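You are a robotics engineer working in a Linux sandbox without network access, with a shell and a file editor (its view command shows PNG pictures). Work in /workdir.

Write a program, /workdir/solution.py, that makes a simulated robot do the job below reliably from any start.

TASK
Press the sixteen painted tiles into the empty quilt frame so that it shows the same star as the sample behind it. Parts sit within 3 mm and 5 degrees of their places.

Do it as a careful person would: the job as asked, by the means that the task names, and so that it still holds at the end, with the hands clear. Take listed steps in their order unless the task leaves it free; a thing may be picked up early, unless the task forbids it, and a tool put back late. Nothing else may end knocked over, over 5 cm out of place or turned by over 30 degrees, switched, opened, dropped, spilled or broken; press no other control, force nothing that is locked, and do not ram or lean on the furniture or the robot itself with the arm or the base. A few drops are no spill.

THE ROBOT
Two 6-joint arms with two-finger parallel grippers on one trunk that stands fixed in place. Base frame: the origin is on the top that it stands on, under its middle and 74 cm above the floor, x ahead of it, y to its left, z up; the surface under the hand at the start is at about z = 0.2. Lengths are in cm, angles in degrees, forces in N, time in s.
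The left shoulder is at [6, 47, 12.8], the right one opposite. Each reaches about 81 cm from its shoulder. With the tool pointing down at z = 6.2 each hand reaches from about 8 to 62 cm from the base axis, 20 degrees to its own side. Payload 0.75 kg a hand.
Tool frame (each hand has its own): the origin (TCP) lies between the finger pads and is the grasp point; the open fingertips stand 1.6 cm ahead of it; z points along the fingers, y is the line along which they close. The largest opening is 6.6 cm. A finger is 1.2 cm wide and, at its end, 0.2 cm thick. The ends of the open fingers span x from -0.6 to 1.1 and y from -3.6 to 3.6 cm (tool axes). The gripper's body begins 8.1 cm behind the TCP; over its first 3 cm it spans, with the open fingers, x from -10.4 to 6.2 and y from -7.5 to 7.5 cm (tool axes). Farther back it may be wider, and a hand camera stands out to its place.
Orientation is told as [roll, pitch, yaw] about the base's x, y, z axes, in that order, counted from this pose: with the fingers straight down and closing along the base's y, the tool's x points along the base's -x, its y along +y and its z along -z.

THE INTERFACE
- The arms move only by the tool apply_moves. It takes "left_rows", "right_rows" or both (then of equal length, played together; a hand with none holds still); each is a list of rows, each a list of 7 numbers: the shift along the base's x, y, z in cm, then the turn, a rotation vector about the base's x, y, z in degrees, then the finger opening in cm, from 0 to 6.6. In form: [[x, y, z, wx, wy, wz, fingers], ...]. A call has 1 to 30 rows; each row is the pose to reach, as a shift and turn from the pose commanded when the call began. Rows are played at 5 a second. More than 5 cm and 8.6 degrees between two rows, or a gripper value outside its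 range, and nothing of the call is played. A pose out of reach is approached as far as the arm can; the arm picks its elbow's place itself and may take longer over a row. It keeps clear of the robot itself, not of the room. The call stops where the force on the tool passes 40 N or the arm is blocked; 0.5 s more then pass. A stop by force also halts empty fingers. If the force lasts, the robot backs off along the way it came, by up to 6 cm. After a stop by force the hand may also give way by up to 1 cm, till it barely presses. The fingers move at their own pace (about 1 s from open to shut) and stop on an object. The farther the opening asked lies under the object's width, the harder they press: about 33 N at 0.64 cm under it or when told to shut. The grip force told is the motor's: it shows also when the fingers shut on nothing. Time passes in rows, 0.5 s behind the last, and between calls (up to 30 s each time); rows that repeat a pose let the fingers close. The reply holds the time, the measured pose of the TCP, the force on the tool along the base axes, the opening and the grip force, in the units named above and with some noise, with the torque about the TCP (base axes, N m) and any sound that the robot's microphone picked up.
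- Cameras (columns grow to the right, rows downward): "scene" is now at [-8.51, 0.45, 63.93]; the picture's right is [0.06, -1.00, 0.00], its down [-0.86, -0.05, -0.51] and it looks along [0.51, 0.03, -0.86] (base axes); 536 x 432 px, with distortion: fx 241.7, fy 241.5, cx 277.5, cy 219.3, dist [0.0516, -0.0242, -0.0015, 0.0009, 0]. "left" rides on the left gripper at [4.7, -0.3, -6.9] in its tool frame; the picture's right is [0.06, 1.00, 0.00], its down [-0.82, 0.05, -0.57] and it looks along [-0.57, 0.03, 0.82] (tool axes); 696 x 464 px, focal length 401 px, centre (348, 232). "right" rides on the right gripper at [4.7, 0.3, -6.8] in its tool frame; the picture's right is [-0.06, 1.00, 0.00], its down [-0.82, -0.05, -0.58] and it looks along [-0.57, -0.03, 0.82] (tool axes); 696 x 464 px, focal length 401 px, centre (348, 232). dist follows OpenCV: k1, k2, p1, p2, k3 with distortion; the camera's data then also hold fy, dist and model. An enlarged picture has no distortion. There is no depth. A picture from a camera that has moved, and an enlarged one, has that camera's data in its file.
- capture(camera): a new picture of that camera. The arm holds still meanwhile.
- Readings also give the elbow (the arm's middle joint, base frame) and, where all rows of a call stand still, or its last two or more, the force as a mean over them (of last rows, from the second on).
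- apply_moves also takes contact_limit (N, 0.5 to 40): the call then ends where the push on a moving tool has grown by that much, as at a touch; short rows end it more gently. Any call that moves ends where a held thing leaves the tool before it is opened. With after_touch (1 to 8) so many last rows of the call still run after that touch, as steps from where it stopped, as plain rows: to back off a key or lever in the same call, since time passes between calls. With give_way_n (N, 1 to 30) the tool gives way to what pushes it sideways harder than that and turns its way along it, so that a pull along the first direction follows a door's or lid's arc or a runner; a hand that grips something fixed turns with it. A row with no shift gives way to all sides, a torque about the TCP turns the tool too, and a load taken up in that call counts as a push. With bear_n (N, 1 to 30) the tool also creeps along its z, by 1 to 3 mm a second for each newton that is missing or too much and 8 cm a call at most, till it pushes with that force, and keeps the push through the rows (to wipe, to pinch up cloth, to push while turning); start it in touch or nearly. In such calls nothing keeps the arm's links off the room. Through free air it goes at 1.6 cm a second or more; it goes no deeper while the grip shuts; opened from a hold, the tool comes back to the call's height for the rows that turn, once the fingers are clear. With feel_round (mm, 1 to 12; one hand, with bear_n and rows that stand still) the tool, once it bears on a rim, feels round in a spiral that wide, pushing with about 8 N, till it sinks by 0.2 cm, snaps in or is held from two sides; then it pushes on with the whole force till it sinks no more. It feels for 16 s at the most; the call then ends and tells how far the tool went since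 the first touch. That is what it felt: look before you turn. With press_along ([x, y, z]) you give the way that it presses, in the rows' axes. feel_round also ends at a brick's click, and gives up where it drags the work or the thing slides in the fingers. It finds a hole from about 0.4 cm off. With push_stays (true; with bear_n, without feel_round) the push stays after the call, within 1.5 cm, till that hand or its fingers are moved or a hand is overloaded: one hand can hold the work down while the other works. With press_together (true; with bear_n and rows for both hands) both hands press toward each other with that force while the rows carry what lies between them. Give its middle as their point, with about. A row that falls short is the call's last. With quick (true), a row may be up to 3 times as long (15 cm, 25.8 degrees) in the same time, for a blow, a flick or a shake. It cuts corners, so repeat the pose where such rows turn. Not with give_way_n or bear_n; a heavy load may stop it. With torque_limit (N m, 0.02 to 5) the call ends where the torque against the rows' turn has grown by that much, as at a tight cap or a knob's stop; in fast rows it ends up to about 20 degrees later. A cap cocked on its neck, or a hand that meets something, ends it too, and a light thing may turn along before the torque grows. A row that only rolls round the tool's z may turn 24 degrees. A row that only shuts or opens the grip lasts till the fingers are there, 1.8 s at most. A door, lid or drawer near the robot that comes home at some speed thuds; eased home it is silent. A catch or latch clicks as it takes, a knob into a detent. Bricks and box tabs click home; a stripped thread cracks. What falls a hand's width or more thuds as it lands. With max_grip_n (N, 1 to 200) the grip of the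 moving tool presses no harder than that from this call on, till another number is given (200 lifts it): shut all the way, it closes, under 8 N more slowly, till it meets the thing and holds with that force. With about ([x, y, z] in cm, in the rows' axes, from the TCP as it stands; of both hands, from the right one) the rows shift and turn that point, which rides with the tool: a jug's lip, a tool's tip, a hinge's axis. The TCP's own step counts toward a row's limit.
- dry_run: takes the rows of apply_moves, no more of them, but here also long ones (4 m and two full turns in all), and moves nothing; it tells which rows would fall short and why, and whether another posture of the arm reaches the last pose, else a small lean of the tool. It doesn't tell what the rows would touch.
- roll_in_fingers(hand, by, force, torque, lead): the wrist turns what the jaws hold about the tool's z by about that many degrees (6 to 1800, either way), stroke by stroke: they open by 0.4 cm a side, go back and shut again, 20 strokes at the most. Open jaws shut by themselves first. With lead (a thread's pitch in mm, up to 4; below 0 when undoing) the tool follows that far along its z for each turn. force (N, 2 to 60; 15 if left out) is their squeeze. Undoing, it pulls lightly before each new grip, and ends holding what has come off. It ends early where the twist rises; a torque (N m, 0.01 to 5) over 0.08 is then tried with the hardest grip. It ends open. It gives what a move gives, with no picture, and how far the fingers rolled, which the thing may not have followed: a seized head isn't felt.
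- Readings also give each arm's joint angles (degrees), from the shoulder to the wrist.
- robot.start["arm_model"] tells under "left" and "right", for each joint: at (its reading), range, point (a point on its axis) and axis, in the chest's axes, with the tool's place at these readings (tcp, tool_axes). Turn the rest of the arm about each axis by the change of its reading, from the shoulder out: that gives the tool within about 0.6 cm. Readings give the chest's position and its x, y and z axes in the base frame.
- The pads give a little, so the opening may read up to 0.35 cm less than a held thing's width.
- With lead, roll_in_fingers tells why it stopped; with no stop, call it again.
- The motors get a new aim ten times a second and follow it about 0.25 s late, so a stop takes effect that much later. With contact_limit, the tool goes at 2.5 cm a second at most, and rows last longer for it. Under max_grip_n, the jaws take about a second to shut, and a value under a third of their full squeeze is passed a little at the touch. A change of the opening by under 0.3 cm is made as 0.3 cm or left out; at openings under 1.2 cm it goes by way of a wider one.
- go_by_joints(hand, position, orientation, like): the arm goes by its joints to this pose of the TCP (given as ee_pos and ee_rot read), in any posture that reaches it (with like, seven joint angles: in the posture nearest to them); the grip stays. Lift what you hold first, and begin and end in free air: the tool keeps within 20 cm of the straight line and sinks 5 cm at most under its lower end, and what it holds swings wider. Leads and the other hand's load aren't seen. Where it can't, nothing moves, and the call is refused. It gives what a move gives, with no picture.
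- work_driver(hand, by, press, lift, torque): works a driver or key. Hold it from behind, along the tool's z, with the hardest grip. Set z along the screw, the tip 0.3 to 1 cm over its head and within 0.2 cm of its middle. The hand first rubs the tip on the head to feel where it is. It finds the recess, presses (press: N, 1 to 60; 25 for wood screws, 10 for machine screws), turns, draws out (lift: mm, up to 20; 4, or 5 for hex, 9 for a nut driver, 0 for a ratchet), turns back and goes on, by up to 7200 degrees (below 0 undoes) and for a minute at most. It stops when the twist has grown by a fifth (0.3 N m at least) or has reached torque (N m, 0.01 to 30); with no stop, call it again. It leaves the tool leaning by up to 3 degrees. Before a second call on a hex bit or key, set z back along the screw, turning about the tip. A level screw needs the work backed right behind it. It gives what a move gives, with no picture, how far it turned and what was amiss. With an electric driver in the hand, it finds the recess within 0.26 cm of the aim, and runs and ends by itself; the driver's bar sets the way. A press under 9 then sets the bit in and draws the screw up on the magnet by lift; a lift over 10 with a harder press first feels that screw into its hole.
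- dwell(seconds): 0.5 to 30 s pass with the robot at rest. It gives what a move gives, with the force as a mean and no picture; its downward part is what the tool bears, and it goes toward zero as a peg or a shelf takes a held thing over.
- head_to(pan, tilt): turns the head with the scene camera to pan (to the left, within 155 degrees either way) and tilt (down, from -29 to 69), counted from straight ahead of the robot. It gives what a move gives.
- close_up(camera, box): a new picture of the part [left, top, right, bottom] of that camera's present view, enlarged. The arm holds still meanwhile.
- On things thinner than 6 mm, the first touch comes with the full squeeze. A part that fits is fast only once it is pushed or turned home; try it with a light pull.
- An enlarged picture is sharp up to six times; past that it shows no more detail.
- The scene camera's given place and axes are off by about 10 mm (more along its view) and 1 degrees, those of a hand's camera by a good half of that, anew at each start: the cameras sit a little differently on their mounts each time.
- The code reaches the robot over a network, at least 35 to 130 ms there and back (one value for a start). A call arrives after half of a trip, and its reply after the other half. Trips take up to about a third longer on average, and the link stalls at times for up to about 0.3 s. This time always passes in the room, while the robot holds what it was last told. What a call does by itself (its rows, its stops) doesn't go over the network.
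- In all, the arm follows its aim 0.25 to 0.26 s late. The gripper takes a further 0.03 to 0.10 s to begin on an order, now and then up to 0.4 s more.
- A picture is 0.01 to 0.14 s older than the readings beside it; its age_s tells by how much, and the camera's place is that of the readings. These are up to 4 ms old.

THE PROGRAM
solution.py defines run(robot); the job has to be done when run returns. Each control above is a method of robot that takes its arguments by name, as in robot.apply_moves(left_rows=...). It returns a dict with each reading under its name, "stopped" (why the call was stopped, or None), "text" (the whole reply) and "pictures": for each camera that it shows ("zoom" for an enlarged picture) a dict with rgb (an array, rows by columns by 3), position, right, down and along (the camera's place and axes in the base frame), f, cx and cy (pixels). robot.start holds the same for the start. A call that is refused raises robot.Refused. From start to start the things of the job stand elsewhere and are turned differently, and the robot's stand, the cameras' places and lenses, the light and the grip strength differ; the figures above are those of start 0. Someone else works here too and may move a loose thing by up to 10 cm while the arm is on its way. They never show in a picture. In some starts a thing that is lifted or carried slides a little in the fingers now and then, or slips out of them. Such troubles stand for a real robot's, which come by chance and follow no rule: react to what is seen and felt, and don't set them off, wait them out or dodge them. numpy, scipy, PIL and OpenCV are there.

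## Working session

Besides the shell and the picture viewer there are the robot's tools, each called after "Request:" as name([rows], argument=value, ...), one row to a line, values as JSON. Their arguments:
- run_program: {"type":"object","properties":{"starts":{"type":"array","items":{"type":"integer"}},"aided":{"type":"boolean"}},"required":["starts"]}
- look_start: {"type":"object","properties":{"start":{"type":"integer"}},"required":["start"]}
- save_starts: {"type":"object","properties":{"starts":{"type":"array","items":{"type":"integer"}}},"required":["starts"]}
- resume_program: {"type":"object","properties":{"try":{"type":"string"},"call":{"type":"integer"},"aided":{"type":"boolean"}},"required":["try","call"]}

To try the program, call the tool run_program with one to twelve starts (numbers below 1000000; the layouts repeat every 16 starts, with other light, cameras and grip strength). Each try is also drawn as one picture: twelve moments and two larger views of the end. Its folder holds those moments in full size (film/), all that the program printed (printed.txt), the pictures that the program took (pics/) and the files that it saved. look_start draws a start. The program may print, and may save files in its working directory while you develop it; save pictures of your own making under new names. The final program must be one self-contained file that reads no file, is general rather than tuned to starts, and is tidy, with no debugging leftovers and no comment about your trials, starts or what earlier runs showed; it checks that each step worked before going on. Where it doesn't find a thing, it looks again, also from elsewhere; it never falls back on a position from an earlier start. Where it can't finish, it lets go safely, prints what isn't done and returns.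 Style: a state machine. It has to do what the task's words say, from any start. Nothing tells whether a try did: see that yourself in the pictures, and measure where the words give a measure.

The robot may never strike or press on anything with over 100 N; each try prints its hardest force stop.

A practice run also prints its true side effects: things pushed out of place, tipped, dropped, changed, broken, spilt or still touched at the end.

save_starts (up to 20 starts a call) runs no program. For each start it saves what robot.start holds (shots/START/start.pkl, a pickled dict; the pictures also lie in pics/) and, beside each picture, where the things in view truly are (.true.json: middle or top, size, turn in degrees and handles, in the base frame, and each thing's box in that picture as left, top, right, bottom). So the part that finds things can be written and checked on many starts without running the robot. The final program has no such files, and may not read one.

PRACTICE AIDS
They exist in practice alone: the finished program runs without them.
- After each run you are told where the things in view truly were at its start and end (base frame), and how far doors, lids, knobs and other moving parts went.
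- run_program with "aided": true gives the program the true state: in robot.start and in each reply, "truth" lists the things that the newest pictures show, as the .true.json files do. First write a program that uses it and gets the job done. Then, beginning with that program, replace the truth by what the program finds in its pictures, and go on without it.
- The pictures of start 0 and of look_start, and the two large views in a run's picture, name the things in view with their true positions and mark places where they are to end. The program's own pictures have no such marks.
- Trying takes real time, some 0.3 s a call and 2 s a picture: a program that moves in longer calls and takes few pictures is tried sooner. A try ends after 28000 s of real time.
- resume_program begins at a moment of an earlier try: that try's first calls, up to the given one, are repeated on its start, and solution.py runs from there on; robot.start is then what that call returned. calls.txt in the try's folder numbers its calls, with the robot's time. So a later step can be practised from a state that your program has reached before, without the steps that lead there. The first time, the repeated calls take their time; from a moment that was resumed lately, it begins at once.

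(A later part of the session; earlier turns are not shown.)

```bash
cd /workdir; cat src/g_table.py src/e_strays.py
```

```text
# ---------------------------------------------------------------- the table, and what to move where

GRIP_DEPTH = 1.0
APPROACH_OPENING, RELEASE_OPENING = 5.8, 5.5
HOVER, STROKE = 5.0, 5.0
RELAY_EFFORT = 9.0
LEANS = np.array([0, -10, 10, -19, 19, -27, 27]) * DEG
TIP = np.array([(TIP_FAR + TIP_NEAR) / 2, 0, TIP_Z])
HAND_POINTS = np.r_[box_points((-10.4, -7.5, -11.1), (6.2, 7.5, -8.1), (6, 5, 2)),
                    box_points((-6, -5, -21), (6, 5, -14), (3, 3, 2)),
                    box_points((3, -2.5, -9), (8, 2.5, -5), (2, 2, 2))]
FINGER_POINTS = np.concatenate([finger_section(side, APPROACH_OPENING, back)
                                for side in (-1, 1) for back in (0, 0.5, 1, 1.6, 2.4, 3.2)])


def grasp_pose(side, lean):
    """The tool's pose in a tile's axes for a grip on two opposite sides, leaning along them."""
    turn = rot_z(side * 90 * DEG) @ rot_y(lean) @ TOOL_DOWN
    return rigid(turn, (0.5 * abs(np.sin(lean)) - GRIP_DEPTH) * UP - turn @ TIP)


GRASPS = [grasp_pose(side, lean) for side in range(4) for lean in LEANS]
LEAN_EFFORTS = np.tile((LEANS / (16 * DEG)) ** 2, 4)
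STAND_OFFS = [grasp @ shift(4, 0, -11) for grasp in GRASPS]
# A tile on its face is gripped with the hand leaning one way, and stood on edge with it leaning the other.
BACK = rigid(rot_x(np.pi), -THICK * UP)
TURNING_GRASPS = [BACK @ rigid(place=0.9 * SIDES[side]) @ grasp_pose(side, 31 * DEG) for side in range(4)]
TURNED_TOOL = rot_y(-48 * DEG) @ TOOL_DOWN


def slantwise(tile):
    """A level pose at a standing tile, from whose four sides the tile is seen at a slant."""
    return rigid(rot_z(np.arctan2(tile.pose[1, 2], tile.pose[0, 2]) + 45 * DEG), tile.place)


def count_alike(pose, others, angle):
    return sum(np.linalg.norm((other - pose)[:3, 3]) < 2 and apart(pose, other)[1] < angle for other in others)


@dataclass
class Job:
    """One tile's move to a pocket or, if cell is None, on the table; a pushed tile isn't gripped."""
    tile: Tile
    arm: Arm
    grasp: np.ndarray
    target: np.ndarray
    cell: tuple = None
    pushed: bool = False

    @property
    def start(self):
        """The tool's pose at the tile."""
        return self.tile.pose @ self.grasp


class Table:
    """What is known of the frame, the sample and the tiles, and how the hands can get at them."""

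    def __init__(self):
        self.frame = self.board = self.pattern = None
        self.loose, self.strays, self.filled = [], [], set()
        self.setbacks, self.blocked = [], []

    def seat(self, cell):
        """The pose of the tile that belongs in a pocket, when it is home."""
        return self.frame @ rigid(rot_z(self.pattern[cell][1]), cell_centre(cell) + (THICK - DEPTH) * UP)

    def seated_poses(self):
        """The filled pockets' tiles, in the frame's axes."""
        return [inverse(self.frame) @ self.seat(cell) for cell in self.filled]

    def tiles(self, without=None):
        """All known tiles, loose or home, but one."""
        return [tile for tile in self.loose if tile is not without] \
            + [Tile(self.pattern[cell][0], self.seat(cell)) for cell in self.filled]

    def open_cells(self):
        return [cell for cell in CELLS if cell not in self.filled]

    def pocket_under(self, tile):
        """The pocket that a tile sits in with the sample's colour and turn, pressed home or not."""
        for cell in CELLS:
            off = inverse(self.seat(cell)) @ tile.pose
            if tile.colour == self.pattern[cell][0] and np.abs(off[:2, 3]).max() < 0.22 and off[2, 3] < 0.45 \
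                    and abs(heading(off)) < 3.5 * DEG and slope(off) < 7 * DEG:
                return cell
        return None

    def over_frame(self, place, margin=0.0):
        return np.abs(apply(inverse(self.frame), place)[:2]).max() < FRAME_SIDE / 2 + margin

    def on_sample(self, eye, place):
        """Whether the sight line from an eye to a place meets the sample's tiles."""
        eye, place = apply(inverse(self.board), [eye, place])
        return np.abs((eye + (place - eye) * eye[2] / (eye[2] - place[2]))[:2]).max() < 2 * PITCH

    def clear_height(self, without=None):
        """A height at which a carried tile or the fingertips pass over everything."""
        tops = [apply(tile.pose, tile_corners())[:, 2].max() for tile in self.loose if tile is not without]
        return max(tops + [FRAME_TOP + THICK - DEPTH]) + 2.0

    def gap(self, points, without=None):
        """How near points come to the table, the frame or any tile but one."""
        half = FRAME_SIDE / 2
        gaps = [points[:, 2].min(), box_gap(apply(inverse(self.frame), points), (-half, -half, -5), (half, half, 0))]
        gaps += [box_gap(apply(inverse(tile.pose), points), (-TILE / 2, -TILE / 2, -THICK), (TILE / 2, TILE / 2, 0))
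                 for tile in self.tiles(without) if ((points - tile.place) ** 2).sum(1).min() < 7 ** 2]
        return min(gaps)

    def hand_gap(self, arm, pose):
        """How near the hand's body comes to the head's post, the arm's base, the sample or the work."""
        points = apply(pose, HAND_POINTS)
        gaps = [np.hypot(*points[:, :2].T).min() - 4.5, np.hypot(*(points - arm.linkage.shoulder)[:, :2].T).min() - 7.5]
        if self.board is not None:
            gaps.append(box_gap(apply(inverse(self.board), points), (-16, -14.5, -25), (21, 14.5, 0)))
            if points[:, 2].min() < 9:
                gaps.append(self.gap(points) - 0.7)
        return min(gaps)

    def finger_gap(self, pose, without):
        """How near the open fingers come to anything but one tile; over the frame they may graze its top."""
        return self.gap(apply(pose, FINGER_POINTS) + 0.35 * self.over_frame(pose[:3, 3], -1) * UP, without)

    def effort(self, arm, pose, without=None):
        """How awkward it is to grip or let go with the tool at a pose; infinite where it can't be done."""
        q = arm.model.joints(shift(z=HOVER) @ pose)
        if not within_limits(q, -5 * DEG) or not within_limits(arm.model.joints(pose), -5 * DEG):
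            return np.inf
        hand, fingers = self.hand_gap(arm, pose), self.finger_gap(pose, without)
        if hand < 0.5 or fingers < 0.05 or count_alike(pose, self.blocked, 6 * DEG):
            return np.inf
        outside = np.abs(apply(pose, HAND_POINTS)[:, :2]).max(0) - (56, 52)
        failures = sum(count_alike(pose, self.setbacks, angle * DEG) for angle in (6, 25))
        return (max(0, 48 - q[ELBOW] / DEG) / 13) ** 2 + max(0, abs(q[ROLL]) / DEG - 140) / 20 \
            + max(0, 3 - hand) ** 2 / 2 + (max(0, 0.6 - fingers) / 0.22) ** 2 \
            + 0.2 * outside.clip(0).sum() + 3 * failures

    def efforts(self, arms, pose, without=None, grasps=GRASPS):
        """The effort for each arm and grasp of a tile at a pose."""
        return np.array([[self.effort(arm, pose @ grasp, without) for grasp in grasps] for arm in arms]) \
            + LEAN_EFFORTS / 2

    def easiest(self, arms, pose, without=None, grasps=GRASPS):
        """The least effort of these, with its arm and the tool's pose."""
        efforts = self.efforts(arms, pose, without, grasps)
        a, g = np.unravel_index(efforts.argmin(), efforts.shape)
        return efforts[a, g], arms[a], pose @ grasps[g]

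    def is_free(self, place, without, room):
        return all(np.linalg.norm((tile.place - place)[:2]) > room for tile in self.loose if tile is not without)

    def near_pocket(self, place, cell):
        return self.over_frame(place, 1.5) and np.linalg.norm((place - self.seat(cell)[:3, 3])[:2]) < 7

    def free_spots(self, without):
        """Bare places on the table round the frame, the nearest to the robot's middle line first."""
        places = [place for place in box_points((13, -33, THICK), (40, 33, THICK), (10, 23, 1))
                  if not self.over_frame(place, 5) and self.is_free(place, without, 8)]
        return sorted(places, key=lambda place: abs(place[1]) + 0.4 * place[0])

    def matching(self, arms):
        """The best pairing of open pockets and loose tiles, as (cell, tile, efforts to pick, efforts to put)."""
        cells, pairs = self.open_cells(), {}
        puts = {cell: self.efforts(arms, self.seat(cell)) for cell in cells}
        costs = np.full((len(cells), len(self.loose)), 1000.0)
        for j, tile in enumerate(self.loose):
            pick = self.efforts(arms, tile.pose, tile)
            for i, cell in enumerate(cells):
                if tile.colour == self.pattern[cell][0]:
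                    put = self.efforts(arms, self.seat(cell), tile) if self.over_frame(tile.place, 3) else puts[cell]
                    pairs[i, j] = (cell, tile, pick, put)
                    costs[i, j] = min((pick + put).min(), RELAY_EFFORT) + 5 * (1 - tile.support) \
                        - 20 * (self.pocket_under(tile) == cell)
        return [pairs[pair] for pair in zip(*linear_sum_assignment(costs)) if pair in pairs]

    def next_job(self, arms, last_arm):
        """Right a fallen tile, else place a tile, else push one that the fingers can't get round."""
        for tile in self.loose:
            if tile.colour is None:
                job = self.turning(arms, tile) if tile.face_down else self.pushing(arms, tile)
                if job is not None:
                    return job
        pairs = self.matching(arms)
        stuck = [tile for _, tile, pick, _ in pairs if np.isinf(pick.min())]
        stuck += [tile for tile in self.loose if tile.face_down]
        return self.placing(arms, last_arm, pairs) or next(filter(None, (self.pushing(arms, tile) for tile in stuck)), None)

    def placing(self, arms, last_arm, pairs):
        """The easiest move of a tile to its pocket or, where none can go there directly, toward it."""
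        switch = np.array([[2.0 * (arm is not last_arm)] for arm in arms])
        direct, relayed = [], []
        for cell, tile, pick, put in pairs:
            covered = any(self.near_pocket(other.place, cell) for other in self.loose if other is not tile)
            total = pick + put + (np.inf if covered else 0)
            a, g = np.unravel_index(total.argmin(), total.shape)
            job = Job(tile, arms[a], GRASPS[g], self.seat(cell), cell)
            if total[a, g] < RELAY_EFFORT:
                direct.append((total[a, g] + switch[a, 0] - 10 * self.over_frame(tile.place), job))
            elif not covered or self.over_frame(tile.place, 1.5):
                relayed.append((total[a, g], job, pick, put))
        if direct:
            return min(direct, key=lambda option: option[0])[1]
        for total, job, pick, put in sorted(relayed, key=lambda option: option[2].min()):
            effort, relay = self.relay(arms, job.tile, pick, put.clip(max=20) if self.over_frame(job.tile.place, 1.5) else put)
            if effort + 2 < total:
                return relay
            if np.isfinite(total):
                return job
        return None

    def relay(self, arms, tile, pick, put):
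        """The easiest move to a spot on the table from which the tile can go on to its pocket."""
        best = (np.inf, None)
        for count, place in enumerate(self.free_spots(tile) if np.isfinite(pick.min() + put.min()) else ()):
            for turn in np.arange(3) * 30 * DEG:
                efforts = self.efforts(arms, rigid(rot_z(turn), place), tile)
                for quarter in range(4):
                    there = np.roll(efforts, -quarter * len(LEANS), axis=1)
                    total = pick + there + (there + put).min()
                    a, g = np.unravel_index(total.argmin(), total.shape)
                    if total[a, g] < best[0]:
                        spot = rigid(rot_z(turn + quarter * 90 * DEG), place)
                        best = (total[a, g], Job(tile, arms[a], GRASPS[g], spot))
            if best[0] < count / 6:
                break
        return best

    def turning(self, arms, tile):
        """The easiest way to stand a tile that lies on its face on its edge, at a free spot."""
        pick, arm, grasp = min(((self.effort(arm, tile.pose @ grasp, tile), arm, grasp)
                                for arm in arms for grasp in TURNING_GRASPS), key=lambda option: option[0])
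        if np.isinf(pick):
            return None
        spots = [resting(rot_z(turn) @ TURNED_TOOL @ grasp[:3, :3].T, place)
                 for place in self.free_spots(tile) for turn in np.arange(12) * 30 * DEG]
        put, spot = self.easiest_spot(arm, tile, grasp, spots)
        return Job(tile, arm, grasp, spot) if np.isfinite(put) else None

    def easiest_spot(self, arm, tile, grasp, spots):
        """The pose among these at which a gripped tile is most easily set down, with its effort."""
        return min(((self.effort(arm, spot @ grasp, tile) + 0.05 * np.linalg.norm(spot[:3, 3] - tile.place), spot)
                    for spot in spots), key=lambda option: option[0], default=(np.inf, None))

    def pushing(self, arms, tile):
        """The easiest push that topples a standing tile on its back, or shoves a lying one toward the open."""
        ways = [rot_z(eighth * 45 * DEG)[:, 0] for eighth in range(8)]
        if not tile.face_up and not tile.face_down:
            ways = [-unit(tile.pose[:3, 2] * (1, 1, 0))]
        corners, spots = apply(tile.pose, tile_corners()) - tile.place, self.free_spots(tile)
        best = (np.inf, None)
        for way in ways:
            behind = tile.place + ((corners @ way).min() - 2) * way + corners[:, 2].max() * UP
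            effort, arm, pose = self.easiest(arms, rigid(rot_z(np.arctan2(way[1], way[0])), behind))
            effort += min((np.linalg.norm(tile.place + 4 * way - spot) for spot in spots), default=0)
            stroke = rigid(place=STROKE * way)
            if effort < best[0] and np.isfinite(self.effort(arm, stroke @ pose, tile)):
                best = (effort, Job(tile, arm, inverse(tile.pose) @ pose, stroke @ tile.pose, pushed=True))
        return best[1]

    def route(self, arm, goal):
        """The joint angles along a clear way to a pose: straight, or turning the hand in the open."""
        routes = []
        for detour in (0, 0.5, 1):
            poses = sweep(arm, goal, detour)
            path = np.array([arm.model.joints(pose) for pose in poses])
            beyond = np.maximum(LOWEST - path, path - HIGHEST).clip(0).max() / DEG
            jump = np.abs(np.diff(np.r_[[arm.q], path], axis=0)).max() > 45 * DEG
            gaps = [self.hand_gap(arm, pose) for pose in [arm.pose] + poses]
            tight = max(0, min(2.5, gaps[0], gaps[-1]) - 0.2 - min(gaps))
            routes.append((beyond + 100 * jump + 3 * tight + 0.1 * detour, list(path)))
        return min(routes, key=lambda route: route[0])[1]


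def sweep(arm, goal, detour):
    """Tool poses from the present one to a goal, turning the way that the roll joint allows.

    The way bends toward the open space beside the frame by the share detour, and turns there."""
    start = arm.pose

    def bearing(place):
        return np.arctan2(*(place - arm.linkage.shoulder)[1::-1])

    change = arm.model.joints(goal) - arm.q
    turn, by_joints = goal[:3, :3] @ start[:3, :3].T, change[WAIST] - change[ROLL]
    yaw = by_joints + wrap(np.arctan2(turn[1, 0] - turn[0, 1], turn[0, 0] + turn[1, 1]) - by_joints)
    lean = Rotation.from_matrix(start[:3, :3].T @ rot_z(-yaw) @ goal[:3, :3]).as_rotvec()
    first, last = start[:3, 3], goal[:3, 3]
    roll = yaw - bearing(last) + bearing(first)
    knots = [np.r_[place + share * ((28, 22 * arm.side, place[2]) - place), turned]
             for place, share, turned in ((first, 0, 0), (first, detour, 0), (last, detour, 1), (last, 0, 1))]
    poses = []
    for one, other in zip(knots, knots[1:]):
        angle = (other[3] - one[3]) * np.hypot(roll, np.linalg.norm(lean))
        angle = np.hypot(angle, bearing(other[:3]) - bearing(one[:3]))
        rows = max(np.linalg.norm(other[:3] - one[:3]) / 2.5, angle / (5 * DEG))
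        for share in np.linspace(0, 1, int(rows) + 3)[1:] if rows > 0.01 else ():
            *place, turned = one + (other - one) * (1 - (1 - share) ** 1.3)
            swing = rot_z(bearing(np.array(place)) - bearing(first) + turned * roll)
            poses.append(rigid(swing @ start[:3, :3] @ Rotation.from_rotvec(turned * lean).as_matrix(), place))
    return poses or [goal]


# ---------------------------------------------------------------- strays: tiles that have fallen anyhow

SURFACES = COLOURS + ("yellow", "wood", "cream")
WOOD, PLAIN = SURFACES.index("wood"), SURFACES.index("cream")
RESTING_TURNS = [np.eye(3), rot_x(np.pi)] + [rot_x(np.pi / 2) @ rot_z(quarter * np.pi / 2) for quarter in range(4)]


def surface_points():
    """Points spread evenly over a tile, from its centre, with their normals and parts (colour, partner, wood)."""
    grid = (np.arange(8) - 3.5) * TILE / 8
    rows = [((u, v, THICK / 2), UP, int(u + v < 0)) for u in grid for v in grid if abs(u + v) > 0.1]
    rows += [((u, v, -THICK / 2), -UP, 2) for u in grid for v in grid]
    rows += [(normal * TILE / 2 + np.cross(UP, normal) * u + level * THICK / 3 * UP, normal, 2)
             for normal in SIDES for u in grid for level in (-1, 0, 1)]
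    return [np.array(column) for column in zip(*rows)]


SURFACE_POINTS, SURFACE_NORMALS, SURFACE_PARTS = surface_points()


def surfaces_seen(view):
    """What each pixel shows, as an index into SURFACES. The table and the pockets' floors count as cream."""
    smooth = cv2.GaussianBlur(view.rgb, (0, 0), 1.2)
    red, blue, light = np.moveaxis(log_colours(smooth), -1, 0)
    lit, warmth = light > np.log(45), red - blue
    grey = lit & (np.abs(warmth) < 0.3)
    grey &= warmth <= np.median(warmth[grey])
    red, blue = red - np.median(red[grey]), blue - np.median(blue[grey])
    wood = lit & (red - blue > 0.27) & (red < -0.78 * blue)
    return np.select([is_colour(smooth, name) for name in SURFACES[:WOOD]] + [wood], range(PLAIN), PLAIN)


def surfaces_expected(view, camera, frame, tiles):
    """What each pixel would show if there were only the frame and these tiles."""
    rim = apply(frame, tile_corners()[:4] * FRAME_SIDE / TILE)
    parts = [("wood", np.r_[rim, rim - FRAME_TOP * UP]), ("cream", rim)]
    for tile in sorted(tiles, key=lambda tile: tile.place[2]):
        corners = apply(tile.pose, tile_corners())
        parts.append(("wood", corners))
        if tile.colour is not None:
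            parts += [(tile.colour, corners[[3, 0, 1]]), (partner(tile.colour), corners[1:4])]
    expected = np.full(view.rgb.shape[:2], PLAIN)
    for name, corners in parts:
        expected[view.mask([apply(inverse(camera), corners)]) > 0] = SURFACES.index(name)
    return expected


class Surprise:
    """What a picture shows that the frame and the known tiles don't account for.

    It holds a map for each surface: 1 where that shows unexpected, -1 where another shows, else 0."""

    def __init__(self, view, camera, frame, tiles, hidden):
        self.view, self.camera, self.eye, self.hidden = view, camera, camera[:3, 3], hidden
        self.scale = view.focal * abs(camera[2, 2]) / (camera[2, 3] - THICK)
        seen, expected = surfaces_seen(view), surfaces_expected(view, camera, frame, tiles)
        self.maps = np.stack([np.where(seen == index, 1.0 - cv2.dilate(np.uint8(expected == index), self.disc(0.2)), -1)
                              for index in range(len(SURFACES))], -1).astype(np.float32) * (hidden == 0)[..., None]

    def disc(self, radius):
        return cv2.getStructuringElement(cv2.MORPH_ELLIPSE, (2 * round(radius * self.scale) + 1,) * 2)

    def patches(self):
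        """Each sizeable patch of unexpected wood or paint, as points at the height of a tile's face."""
        odd = np.uint8(self.maps[..., :PLAIN].max(-1) > 0)
        odd = cv2.morphologyEx(cv2.morphologyEx(odd, cv2.MORPH_CLOSE, self.disc(0.2)), cv2.MORPH_OPEN, self.disc(0.4))
        count, labels = cv2.connectedComponents(odd)
        patches = [np.argwhere(labels == label)[:, ::-1] for label in range(1, count)]
        return [on_level(self.view, self.camera, pixels[::7], THICK)
                for pixels in patches if len(pixels) > 2.5 * self.scale ** 2]

    def fit_block(self, colour, start, low, high):
        """The tile pose that best accounts for the surprise, by a random search that narrows down.

        low and high bound the change from a start pose: three turns about the base's axes, a level
        shift and a lift of the lowest corner. Returns the area accounted for (cm^2) and the tile."""
        maps = self.maps[..., [SURFACES.index(name) for name in (colour, partner(colour), "wood")]]
        maps = cv2.GaussianBlur(maps, (0, 0), 0.22 * self.scale)
        centre, half = apply(start, -THICK / 2 * UP), np.array([TILE, TILE, THICK]) / 2

        def placed(moves):
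            turns = Rotation.from_euler("zyx", moves[:, 2::-1]).as_matrix() @ start[:3, :3]
            heights = centre[2] + moves[:, 5] + (np.abs(turns[:, 2]) - np.abs(start[2, :3])) @ half
            rays = centre + moves[:, 3:] * (1, 1, 0) - self.eye
            return turns, self.eye + rays * ((heights - self.eye[2]) / rays[:, 2])[:, None]

        def areas_and_gains(turns, centres):
            points = centres[:, None] + SURFACE_POINTS @ turns.transpose(0, 2, 1)
            sights = (self.eye - points) / np.linalg.norm(self.eye - centre)
            facing = (SURFACE_NORMALS @ turns.transpose(0, 2, 1) * sights).sum(-1).clip(0)
            pixels = self.view.project(apply(inverse(self.camera), points))
            gains = self.view.sample(pixels, maps)[:, np.arange(len(SURFACE_PARTS)), SURFACE_PARTS]
            return facing / np.linalg.norm(sights, axis=-1) ** 3 * self.view.contains(pixels) / 3, gains

        random = np.random.default_rng(0)
        moves = random.uniform(low, high, (1000, 6))
        moves[::2, [0, 1, 5]] = 0
        for width in 0.8 * 0.75 ** np.arange(12):
            areas, gains = areas_and_gains(*placed(moves))
            scores = (areas * gains).sum(1) * (1 - 0.2 * np.hypot(*moves[:, :2].T) - 0.03 * np.abs(moves[:, 5]))
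            best = moves[np.argsort(-scores)[:20]]
            steps = random.normal(size=(300, 6)) * random.integers(2, size=(300, 6)) * spread_of(15 * DEG, 1) * width
            moves = np.r_[best, np.clip(np.repeat(best, 15, axis=0) + steps, low, high)]
        turns, centres = placed(moves[:1])
        areas, gains = areas_and_gains(turns, centres)
        support = areas[gains > -0.5].sum() / max(areas.sum(), 1)
        return scores.max(), Tile(colour, rigid(turns[0], centres[0]) @ shift(z=THICK / 2), support)

    def find_stray(self, place):
        """The tile near a place, however it lies, or None. Its colour is None unless it faces up."""
        low, high = (-0.6, -0.6, -np.pi, -3.5, -3.5, 0), (0.6, 0.6, np.pi, 3.5, 3.5, 3)
        area, tile = max((self.fit_block(colour, resting(turn, place), low, high)
                          for colour in COLOURS for turn in RESTING_TURNS), key=lambda fit: fit[0])
        if area < 4 or tile.support < 0.8:
            return None
        if not tile.face_up:
            return Tile(None, tile.pose)
        fit = fit_tile(self.view, inverse(self.camera) @ tile.pose, spread_of(15 * DEG, 1), 0.7, tile.colour,
                       self.hidden)
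        return Tile(tile.colour, self.camera @ fit.pose, fit.support) if fit.support > 0.5 else None

    def find_again(self, tile):
        """The pose of a tile that shows its back, sought near where it was seen before, or None."""
        bounds = np.array([0.1, 0.1, 0.3, 1.5, 1.5, 0.8])
        area, seen = self.fit_block(COLOURS[0], tile.pose, -bounds, bounds)
        return seen.pose if area > 10 and seen.support > 0.8 else None
```

```bash
cd /workdir; cat src/a_geometry.py src/b_edges.py src/c_models.py
```

```text
"""Press sixteen painted tiles into the quilt frame so that it shows the star of the sample.

The scene camera reads the sample and finds the frame and the tiles. The hand cameras then measure
each tile and each pocket relative to the fingers, because the arms' own readings are too coarse.
Lengths are in cm and angles in radians unless a name says otherwise; poses are 4 x 4 matrices.
"""
import itertools
from collections import Counter
from dataclasses import dataclass, field
from enum import Enum, auto

import cv2
import numpy as np
from scipy.ndimage import gaussian_filter1d
from scipy.optimize import linear_sum_assignment
from scipy.spatial.transform import Rotation

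DEG = np.pi / 180
TILE, THICK = 4.6, 1.9
PITCH, POCKET, DEPTH = 6.4, 4.7, 0.66
FRAME_SIDE = 5 * PITCH - POCKET
FRAME_TOP = 1.55
CELLS = list(itertools.product(range(4), repeat=2))
SIDES = np.array([[1.0, 0, 0], [0, 1, 0], [-1, 0, 0], [0, -1, 0]])
UP = np.array([0.0, 0, 1])
TOOL_DOWN = np.diag([-1.0, 1, -1])


# ---------------------------------------------------------------- geometry

def rot_x(a):
    c, s = np.cos(a), np.sin(a)
    return np.array([[1, 0, 0], [0, c, -s], [0, s, c]])


def rot_y(a):
    c, s = np.cos(a), np.sin(a)
    return np.array([[c, 0, s], [0, 1, 0], [-s, 0, c]])


def rot_z(a):
    c, s = np.cos(a), np.sin(a)
    return np.array([[c, -s, 0], [s, c, 0], [0, 0, 1]])


def rigid(turn=np.eye(3), place=(0, 0, 0)):
    pose = np.eye(4)
    pose[:3, :3], pose[:3, 3] = turn, place
    return pose


def shift(x=0.0, y=0.0, z=0.0):
    return rigid(place=(x, y, z))


def inverse(pose):
    return rigid(pose[:3, :3].T, -pose[:3, :3].T @ pose[:3, 3])


def apply(pose, points):
    return np.asarray(points) @ pose[:3, :3].T + pose[:3, 3]


def from_vector(vector):
    """The pose for a rotation vector followed by a shift."""
    return rigid(cv2.Rodrigues(np.array(vector[:3], float))[0], vector[3:6])


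def to_vector(pose):
    return np.r_[Rotation.from_matrix(pose[:3, :3]).as_rotvec(), pose[:3, 3]]


def wrap(angle):
    return (angle + np.pi) % (2 * np.pi) - np.pi


def unit(vectors):
    return vectors / (np.linalg.norm(vectors, axis=-1, keepdims=True) + 1e-12)


def heading(pose):
    return np.arctan2(pose[1, 0], pose[0, 0])


def slope(pose):
    """The angle between a pose's z axis and the vertical."""
    return np.arccos(np.clip(pose[2, 2], -1, 1))


def apart(one, other):
    """The distance and the angle between two poses."""
    step = to_vector(inverse(one) @ other)
    return np.linalg.norm(step[3:]), np.linalg.norm(step[:3])


def box_points(low, high, counts):
    return np.array(list(itertools.product(*map(np.linspace, low, high, counts))))


def box_gap(points, low, high):
    """How near points come to a box; below zero if one lies inside."""
    beyond = np.maximum(np.subtract(low, points), np.subtract(points, high))
    return (np.linalg.norm(np.maximum(beyond, 0), axis=1) + np.minimum(beyond.max(1), 0)).min()


def cell_centre(cell):
    """A pocket's middle in the frame's axes; rows count from the far side, columns from the left."""
    return np.array([(1.5 - cell[0]) * PITCH, (1.5 - cell[1]) * PITCH, 0.0])


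def tile_corners():
    """The corners of a tile in its own axes, whose origin is the middle of its painted face.

    The corner (+x, +y) is the tip of the red, green or blue half."""
    return np.array([[x * TILE / 2, y * TILE / 2, z] for z in (0, -THICK)
                     for x, y in ((1, 1), (-1, 1), (-1, -1), (1, -1))])


def resting(turn, place):
    """The pose of a tile that is turned so, with its centre over a place and its lowest corner on the table."""
    pose = rigid(turn, place) @ shift(z=THICK / 2)
    return shift(z=-apply(pose, tile_corners())[:, 2].min()) @ pose


# ---------------------------------------------------------------- pictures and edge fitting

class View:
    """A picture without distortion and its pinhole camera."""

    def __init__(self, picture):
        self.rgb = np.asarray(picture["rgb"], np.float32)
        axes = np.array([picture["right"], picture["down"], picture["along"]], float).T
        self.pose = rigid(Rotation.from_matrix(axes).as_matrix(), picture["position"])
        self.focal = float(picture["f"])
        self.centre = np.array([picture["cx"], picture["cy"]], float) - 0.5

    def project(self, points):
        """The pixels of points given in the camera's axes."""
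        return points[..., :2] / np.maximum(points[..., 2:], 0.3) * self.focal + self.centre

    def rays(self, pixels):
        flat = (np.asarray(pixels, float) - self.centre) / self.focal
        return np.concatenate([flat, np.ones_like(flat[..., :1])], axis=-1)

    def contains(self, pixels, margin=0):
        size = np.array(self.rgb.shape[1::-1])
        return ((pixels >= margin) & (pixels <= size - 1 - margin)).all(axis=-1)

    def sample(self, pixels, image=None):
        image = self.rgb if image is None else image
        flat = np.asarray(pixels, np.float32).reshape(-1, 2)
        grid = np.resize(flat, (len(flat) // 1024 + 1, 1024, 2))
        values = cv2.remap(image, grid, None, cv2.INTER_LINEAR, borderMode=cv2.BORDER_REPLICATE)
        return values.reshape(-1, *image.shape[2:])[:len(flat)].reshape(*pixels.shape[:-1], *image.shape[2:])

    def mask(self, bodies, grow=0):
        """The pixels hidden by convex bodies, each given by its corners in the camera's axes."""
        mask = np.zeros(self.rgb.shape[:2], np.uint8)
        for corners in bodies:
            if corners[:, 2].max() > 1:
                pixels = np.clip(self.project(corners), -8000, 8000).round().astype(np.int32)
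                cv2.fillConvexPoly(mask, cv2.convexHull(pixels), 1)
        return cv2.dilate(mask, np.ones((2 * grow + 1,) * 2, np.uint8)) if grow else mask

    def spots(self, points, radius):
        """The pixels within a radius of points given in the camera's axes."""
        mask = np.zeros(self.rgb.shape[:2], np.uint8)
        for point, pixel in zip(points, self.project(points)):
            if self.contains(pixel, -20):
                cv2.circle(mask, (round(pixel[0]), round(pixel[1])), round(radius * self.focal / point[2]), 1, -1)
        return mask


@dataclass
class Edges:
    """Points on a model's edges, with each edge's direction and the way off the face it bounds."""
    points: np.ndarray
    along: np.ndarray
    outward: np.ndarray

    @staticmethod
    def of(segments, spacing):
        """Edges from (start, end, outward) triples."""
        rows = []
        for start, end, outward in segments:
            start, end = np.array(start, float), np.array(end, float)
            count = max(2, round(np.linalg.norm(end - start) / spacing))
            rows += [(start + (end - start) * (i + 0.5) / count, end - start, outward) for i in range(count)]
        points, along, outward = (np.array(column, float) for column in zip(*rows))
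        return Edges(points, unit(along), unit(outward))

    def __getitem__(self, chosen):
        return Edges(self.points[chosen], self.along[chosen], self.outward[chosen])

    def __len__(self):
        return len(self.points)

    def in_picture(self, view, pose):
        """Each point's pixel, its outward normal in the picture and the pixels per cm that way."""
        pixels = view.project(apply(pose, self.points))
        along = unit(view.project(apply(pose, self.points + 0.01 * self.along)) - pixels)
        normals = along[:, ::-1] * (-1, 1)
        scale = ((view.project(apply(pose, self.points + 0.01 * self.outward)) - pixels) * normals).sum(1) * 100
        return pixels, normals * np.sign(scale)[:, None], np.abs(scale)


def profiles(view, pixels, normals, reach):
    """The colours across edges, at half-pixel steps from -reach to reach."""
    steps = np.arange(-np.ceil(reach) - 3, np.ceil(reach) + 3.01, 0.5)
    line = pixels[:, None] + normals[:, None] * steps[None, :, None]
    along = (normals[:, ::-1] * (-1, 1))[:, None]
    return steps, sum(view.sample(line + k * along) for k in (-1.2, 0, 1.2)) / 3, line


def peaks(steps, strength, allowed):
    """The sub-pixel place and height of each row's highest allowed peak (height 0 if it has none)."""
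    inner = strength[:, 1:-1]
    is_peak = (inner >= strength[:, :-2]) & (inner > strength[:, 2:]) & (allowed[:, 1:-1] > 0)
    best = np.where(is_peak, inner * allowed[:, 1:-1], -1).argmax(1)
    rows = np.arange(len(best))
    before, at, after = (strength[rows, best + k] for k in range(3))
    fraction = np.clip(0.5 * (before - after) / np.minimum(before - 2 * at + after, -1e-6), -1, 1)
    return steps[best + 1] + 0.5 * fraction, np.where(is_peak[rows, best], at, 0)


def find_steps(view, pixels, normals, reach, hidden=None, sign=-1):
    """Where the brightness falls (or, with sign 1, rises) outward near the given pixels."""
    steps, colours, line = profiles(view, pixels, normals, reach.max())
    strength = sign * 2 * gaussian_filter1d(colours.mean(2), 1.6, axis=1, order=1)
    allowed = (np.abs(steps) <= reach[:, None]) & view.contains(line, 3)
    if hidden is not None:
        allowed &= view.sample(line, hidden) == 0
    offsets, heights = peaks(steps, strength, allowed * (1 - 0.4 * np.abs(steps) / (reach[:, None] + 1)))
    return offsets, heights > 3.5


def solve_pose(view, pose, points, targets, normals, noise, prior, spread, slack=None):
    """The pose that puts model points on their found edges, with outliers weighted down.

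    The pose is drawn toward a prior pose by its spread (six numbers, in the model's axes). Each
    column of slack is a way in which the edges may be seen amiss together, in pixels.
    Returns the pose, the points' misses in pixels and the pose's covariance."""
    def misses():
        return ((view.project(apply(pose, points)) - targets) * normals).sum(1) + slack @ taken

    slack = np.zeros((len(points), 0)) if slack is None else slack
    taken = np.zeros(slack.shape[1])
    stiffness = np.r_[spread ** -2.0, np.ones(len(taken))]
    for _ in range(6):
        seen, missed = apply(pose, points), misses()
        by_point = np.c_[normals, -(normals * seen[:, :2]).sum(1) / seen[:, 2]] * view.focal / seen[:, 2:]
        by_point = by_point @ pose[:3, :3]
        jacobian = np.c_[np.cross(points, by_point), by_point, slack]
        weights = 1 / (1 + (missed / noise) ** 2) ** 2 / (2 * noise) ** 2
        information = jacobian.T @ (jacobian * weights[:, None]) + np.diag(stiffness)
        pull = jacobian.T @ (weights * missed) + np.r_[to_vector(inverse(prior) @ pose), taken] * stiffness
        step = -np.linalg.solve(information, pull)
        pose, taken = pose @ from_vector(step[:6]), taken + step[6:]
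    return pose, misses(), np.linalg.inv(information)[:6, :6]


def spread_of(turn, place):
    return np.r_[np.ones(3) * turn, np.ones(3) * place]


@dataclass
class Fit:
    """A model's pose in a camera's axes, the share of its edges that were found, and the covariance."""
    pose: np.ndarray
    support: float
    count: int = 0
    covariance: np.ndarray = field(default_factory=lambda: np.eye(6))


# ---------------------------------------------------------------- fingers, frame and tiles in a picture

TIP_Z, TIP_FAR, TIP_NEAR, TIP_THICK = 1.64, -0.175, 0.82, 0.2
FLARE_FAR, FLARE_NEAR, FLARE_OUT = 0.174, 0.251, 0.265


def finger_section(side, opening, back):
    """The four corners of a finger's cross-section at a distance back from its tip (tool axes)."""
    inner, outer = opening / 2, opening / 2 + TIP_THICK + FLARE_OUT * back
    return np.array([[x, side * y, TIP_Z - back] for y in (inner, outer)
                     for x in (TIP_FAR - FLARE_FAR * back, TIP_NEAR + FLARE_NEAR * back)])


def finger_bodies(tool, opening):
    """Both fingers as convex bodies, in the axes in which the tool's pose is given."""
    return [apply(tool, np.r_[finger_section(side, opening, 0), finger_section(side, opening, 6.5),
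                              finger_section(side, opening, 6.5) + (0.6, side * 0.6, 0)]) for side in (-1, 1)]


def finger_edges(opening):
    """The outline of both fingertips as the hand's camera sees it."""
    segments = []
    for side in (-1, 1):
        tip, low, high = (finger_section(side, opening, back) for back in (0, 0.25, 2.2))
        segments += [(tip[0] + (0.12, 0, 0), tip[1] - (0.12, 0, 0), (0, 0, 1)),
                     (low[0], high[0], (-1, 0, 0)), (low[3], high[3], (1, 0, 0))]
    return Edges.of(segments, 0.07)


def fit_fingers(view, guess, opening):
    """The tool's pose in its own camera's axes, from the dark outline of the open fingers."""
    edges = finger_edges(opening)
    lightness = np.log(view.rgb.max(2) + 10)
    dark = np.median(lightness[view.mask(finger_bodies(guess, opening)) > 0])
    clear = np.clip((lightness - dark - 0.45) / 0.3, 0, 1).astype(np.float32)
    across, deep = np.arange(-1.3, 1.31, 0.1), np.arange(-2.4, 2.41, 0.15)
    shifts = np.array(list(itertools.product(across, across, deep)))
    _, normals, _ = edges[::3].in_picture(view, guess)
    pixels = view.project(apply(guess, edges.points[::3]) + shifts[:, None])
    scores = (view.sample(pixels + 4 * normals, clear) - view.sample(pixels - 4 * normals, clear)).mean(1)
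    pose = rigid(place=shifts[scores.argmax()]) @ guess
    for reach in (7, 5, 3, 2):
        pixels, normals, _ = edges.in_picture(view, pose)
        offsets, found = find_steps(view, pixels, normals, np.full(len(edges), reach), sign=1)
        targets = pixels + normals * offsets[:, None]
        pose, misses, covariance = solve_pose(view, pose, edges.points[found], targets[found], normals[found],
                                              reach / 2, guess, spread_of(0.3 * DEG, 0.7))
    good = int((np.abs(misses) < 1).sum())
    return Fit(pose, good / len(edges), good, covariance)


def square_edges(centre, side, outward_sign, spacing):
    """The edges of a level square, short of its corners."""
    segments = []
    for normal in SIDES:
        middle, along = centre + normal * side / 2, np.cross(UP, normal) * (side / 2 - 0.3)
        segments.append((middle - along, middle + along, normal * outward_sign))
    return Edges.of(segments, spacing)


def join_edges(parts):
    return Edges(*(np.concatenate([getattr(part, name) for part in parts])
                   for name in ("points", "along", "outward")))


RIM_EDGES = square_edges(np.zeros(3), FRAME_SIDE, 1, 0.3)
POCKET_EDGES = {cell: square_edges(cell_centre(cell), POCKET, -1, 0.3) for cell in CELLS}


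def fit_frame(view, guess, spread, reach, empty, bodies=(), tiles=()):
    """The frame's pose in the camera's axes, from those edges of its cream top that face away.

    reach is how far off (cm) the guess may be. bodies (camera's axes) and tiles (poses in the
    frame's axes) hide parts of it; of the pockets only the empty ones count."""
    model = join_edges([RIM_EDGES] + [POCKET_EDGES[cell] for cell in empty])
    pose, result = guess, Fit(guess, 0.0)
    for stage in [r for r in (2.2, 1.2, 0.6, 0.3) if r < reach * 1.5] + [0.15, 0.08]:
        hidden = view.mask(list(bodies) + [apply(pose @ tile, tile_corners()[:4]) for tile in tiles], 4)
        eye = inverse(pose)[:3, 3]
        edges = model[(((eye - model.points) * model.outward).sum(1) < 0) & (apply(pose, model.points)[:, 2] > 3)]
        pixels, _, _ = edges.in_picture(view, pose)
        edges = edges[view.contains(pixels, 6) & (view.sample(pixels, hidden) == 0)]
        if len(edges) < 12:
            return Fit(guess, 0.0)
        pixels, normals, scale = edges.in_picture(view, pose)
        reaches = np.clip(stage * scale, 2, 70)
        offsets, found = find_steps(view, pixels, normals, reaches, hidden)
        targets = pixels + normals * offsets[:, None]
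        noise = np.maximum(reaches[found] / 3, 0.6) if stage > 0.1 else np.full(found.sum(), 0.6)
        pose, misses, covariance = solve_pose(view, pose, edges.points[found], targets[found], normals[found],
                                              noise, guess, spread)
        good = int((np.abs(misses) < 1).sum())
        result = Fit(pose, good / len(edges), good, covariance)
    return result
```

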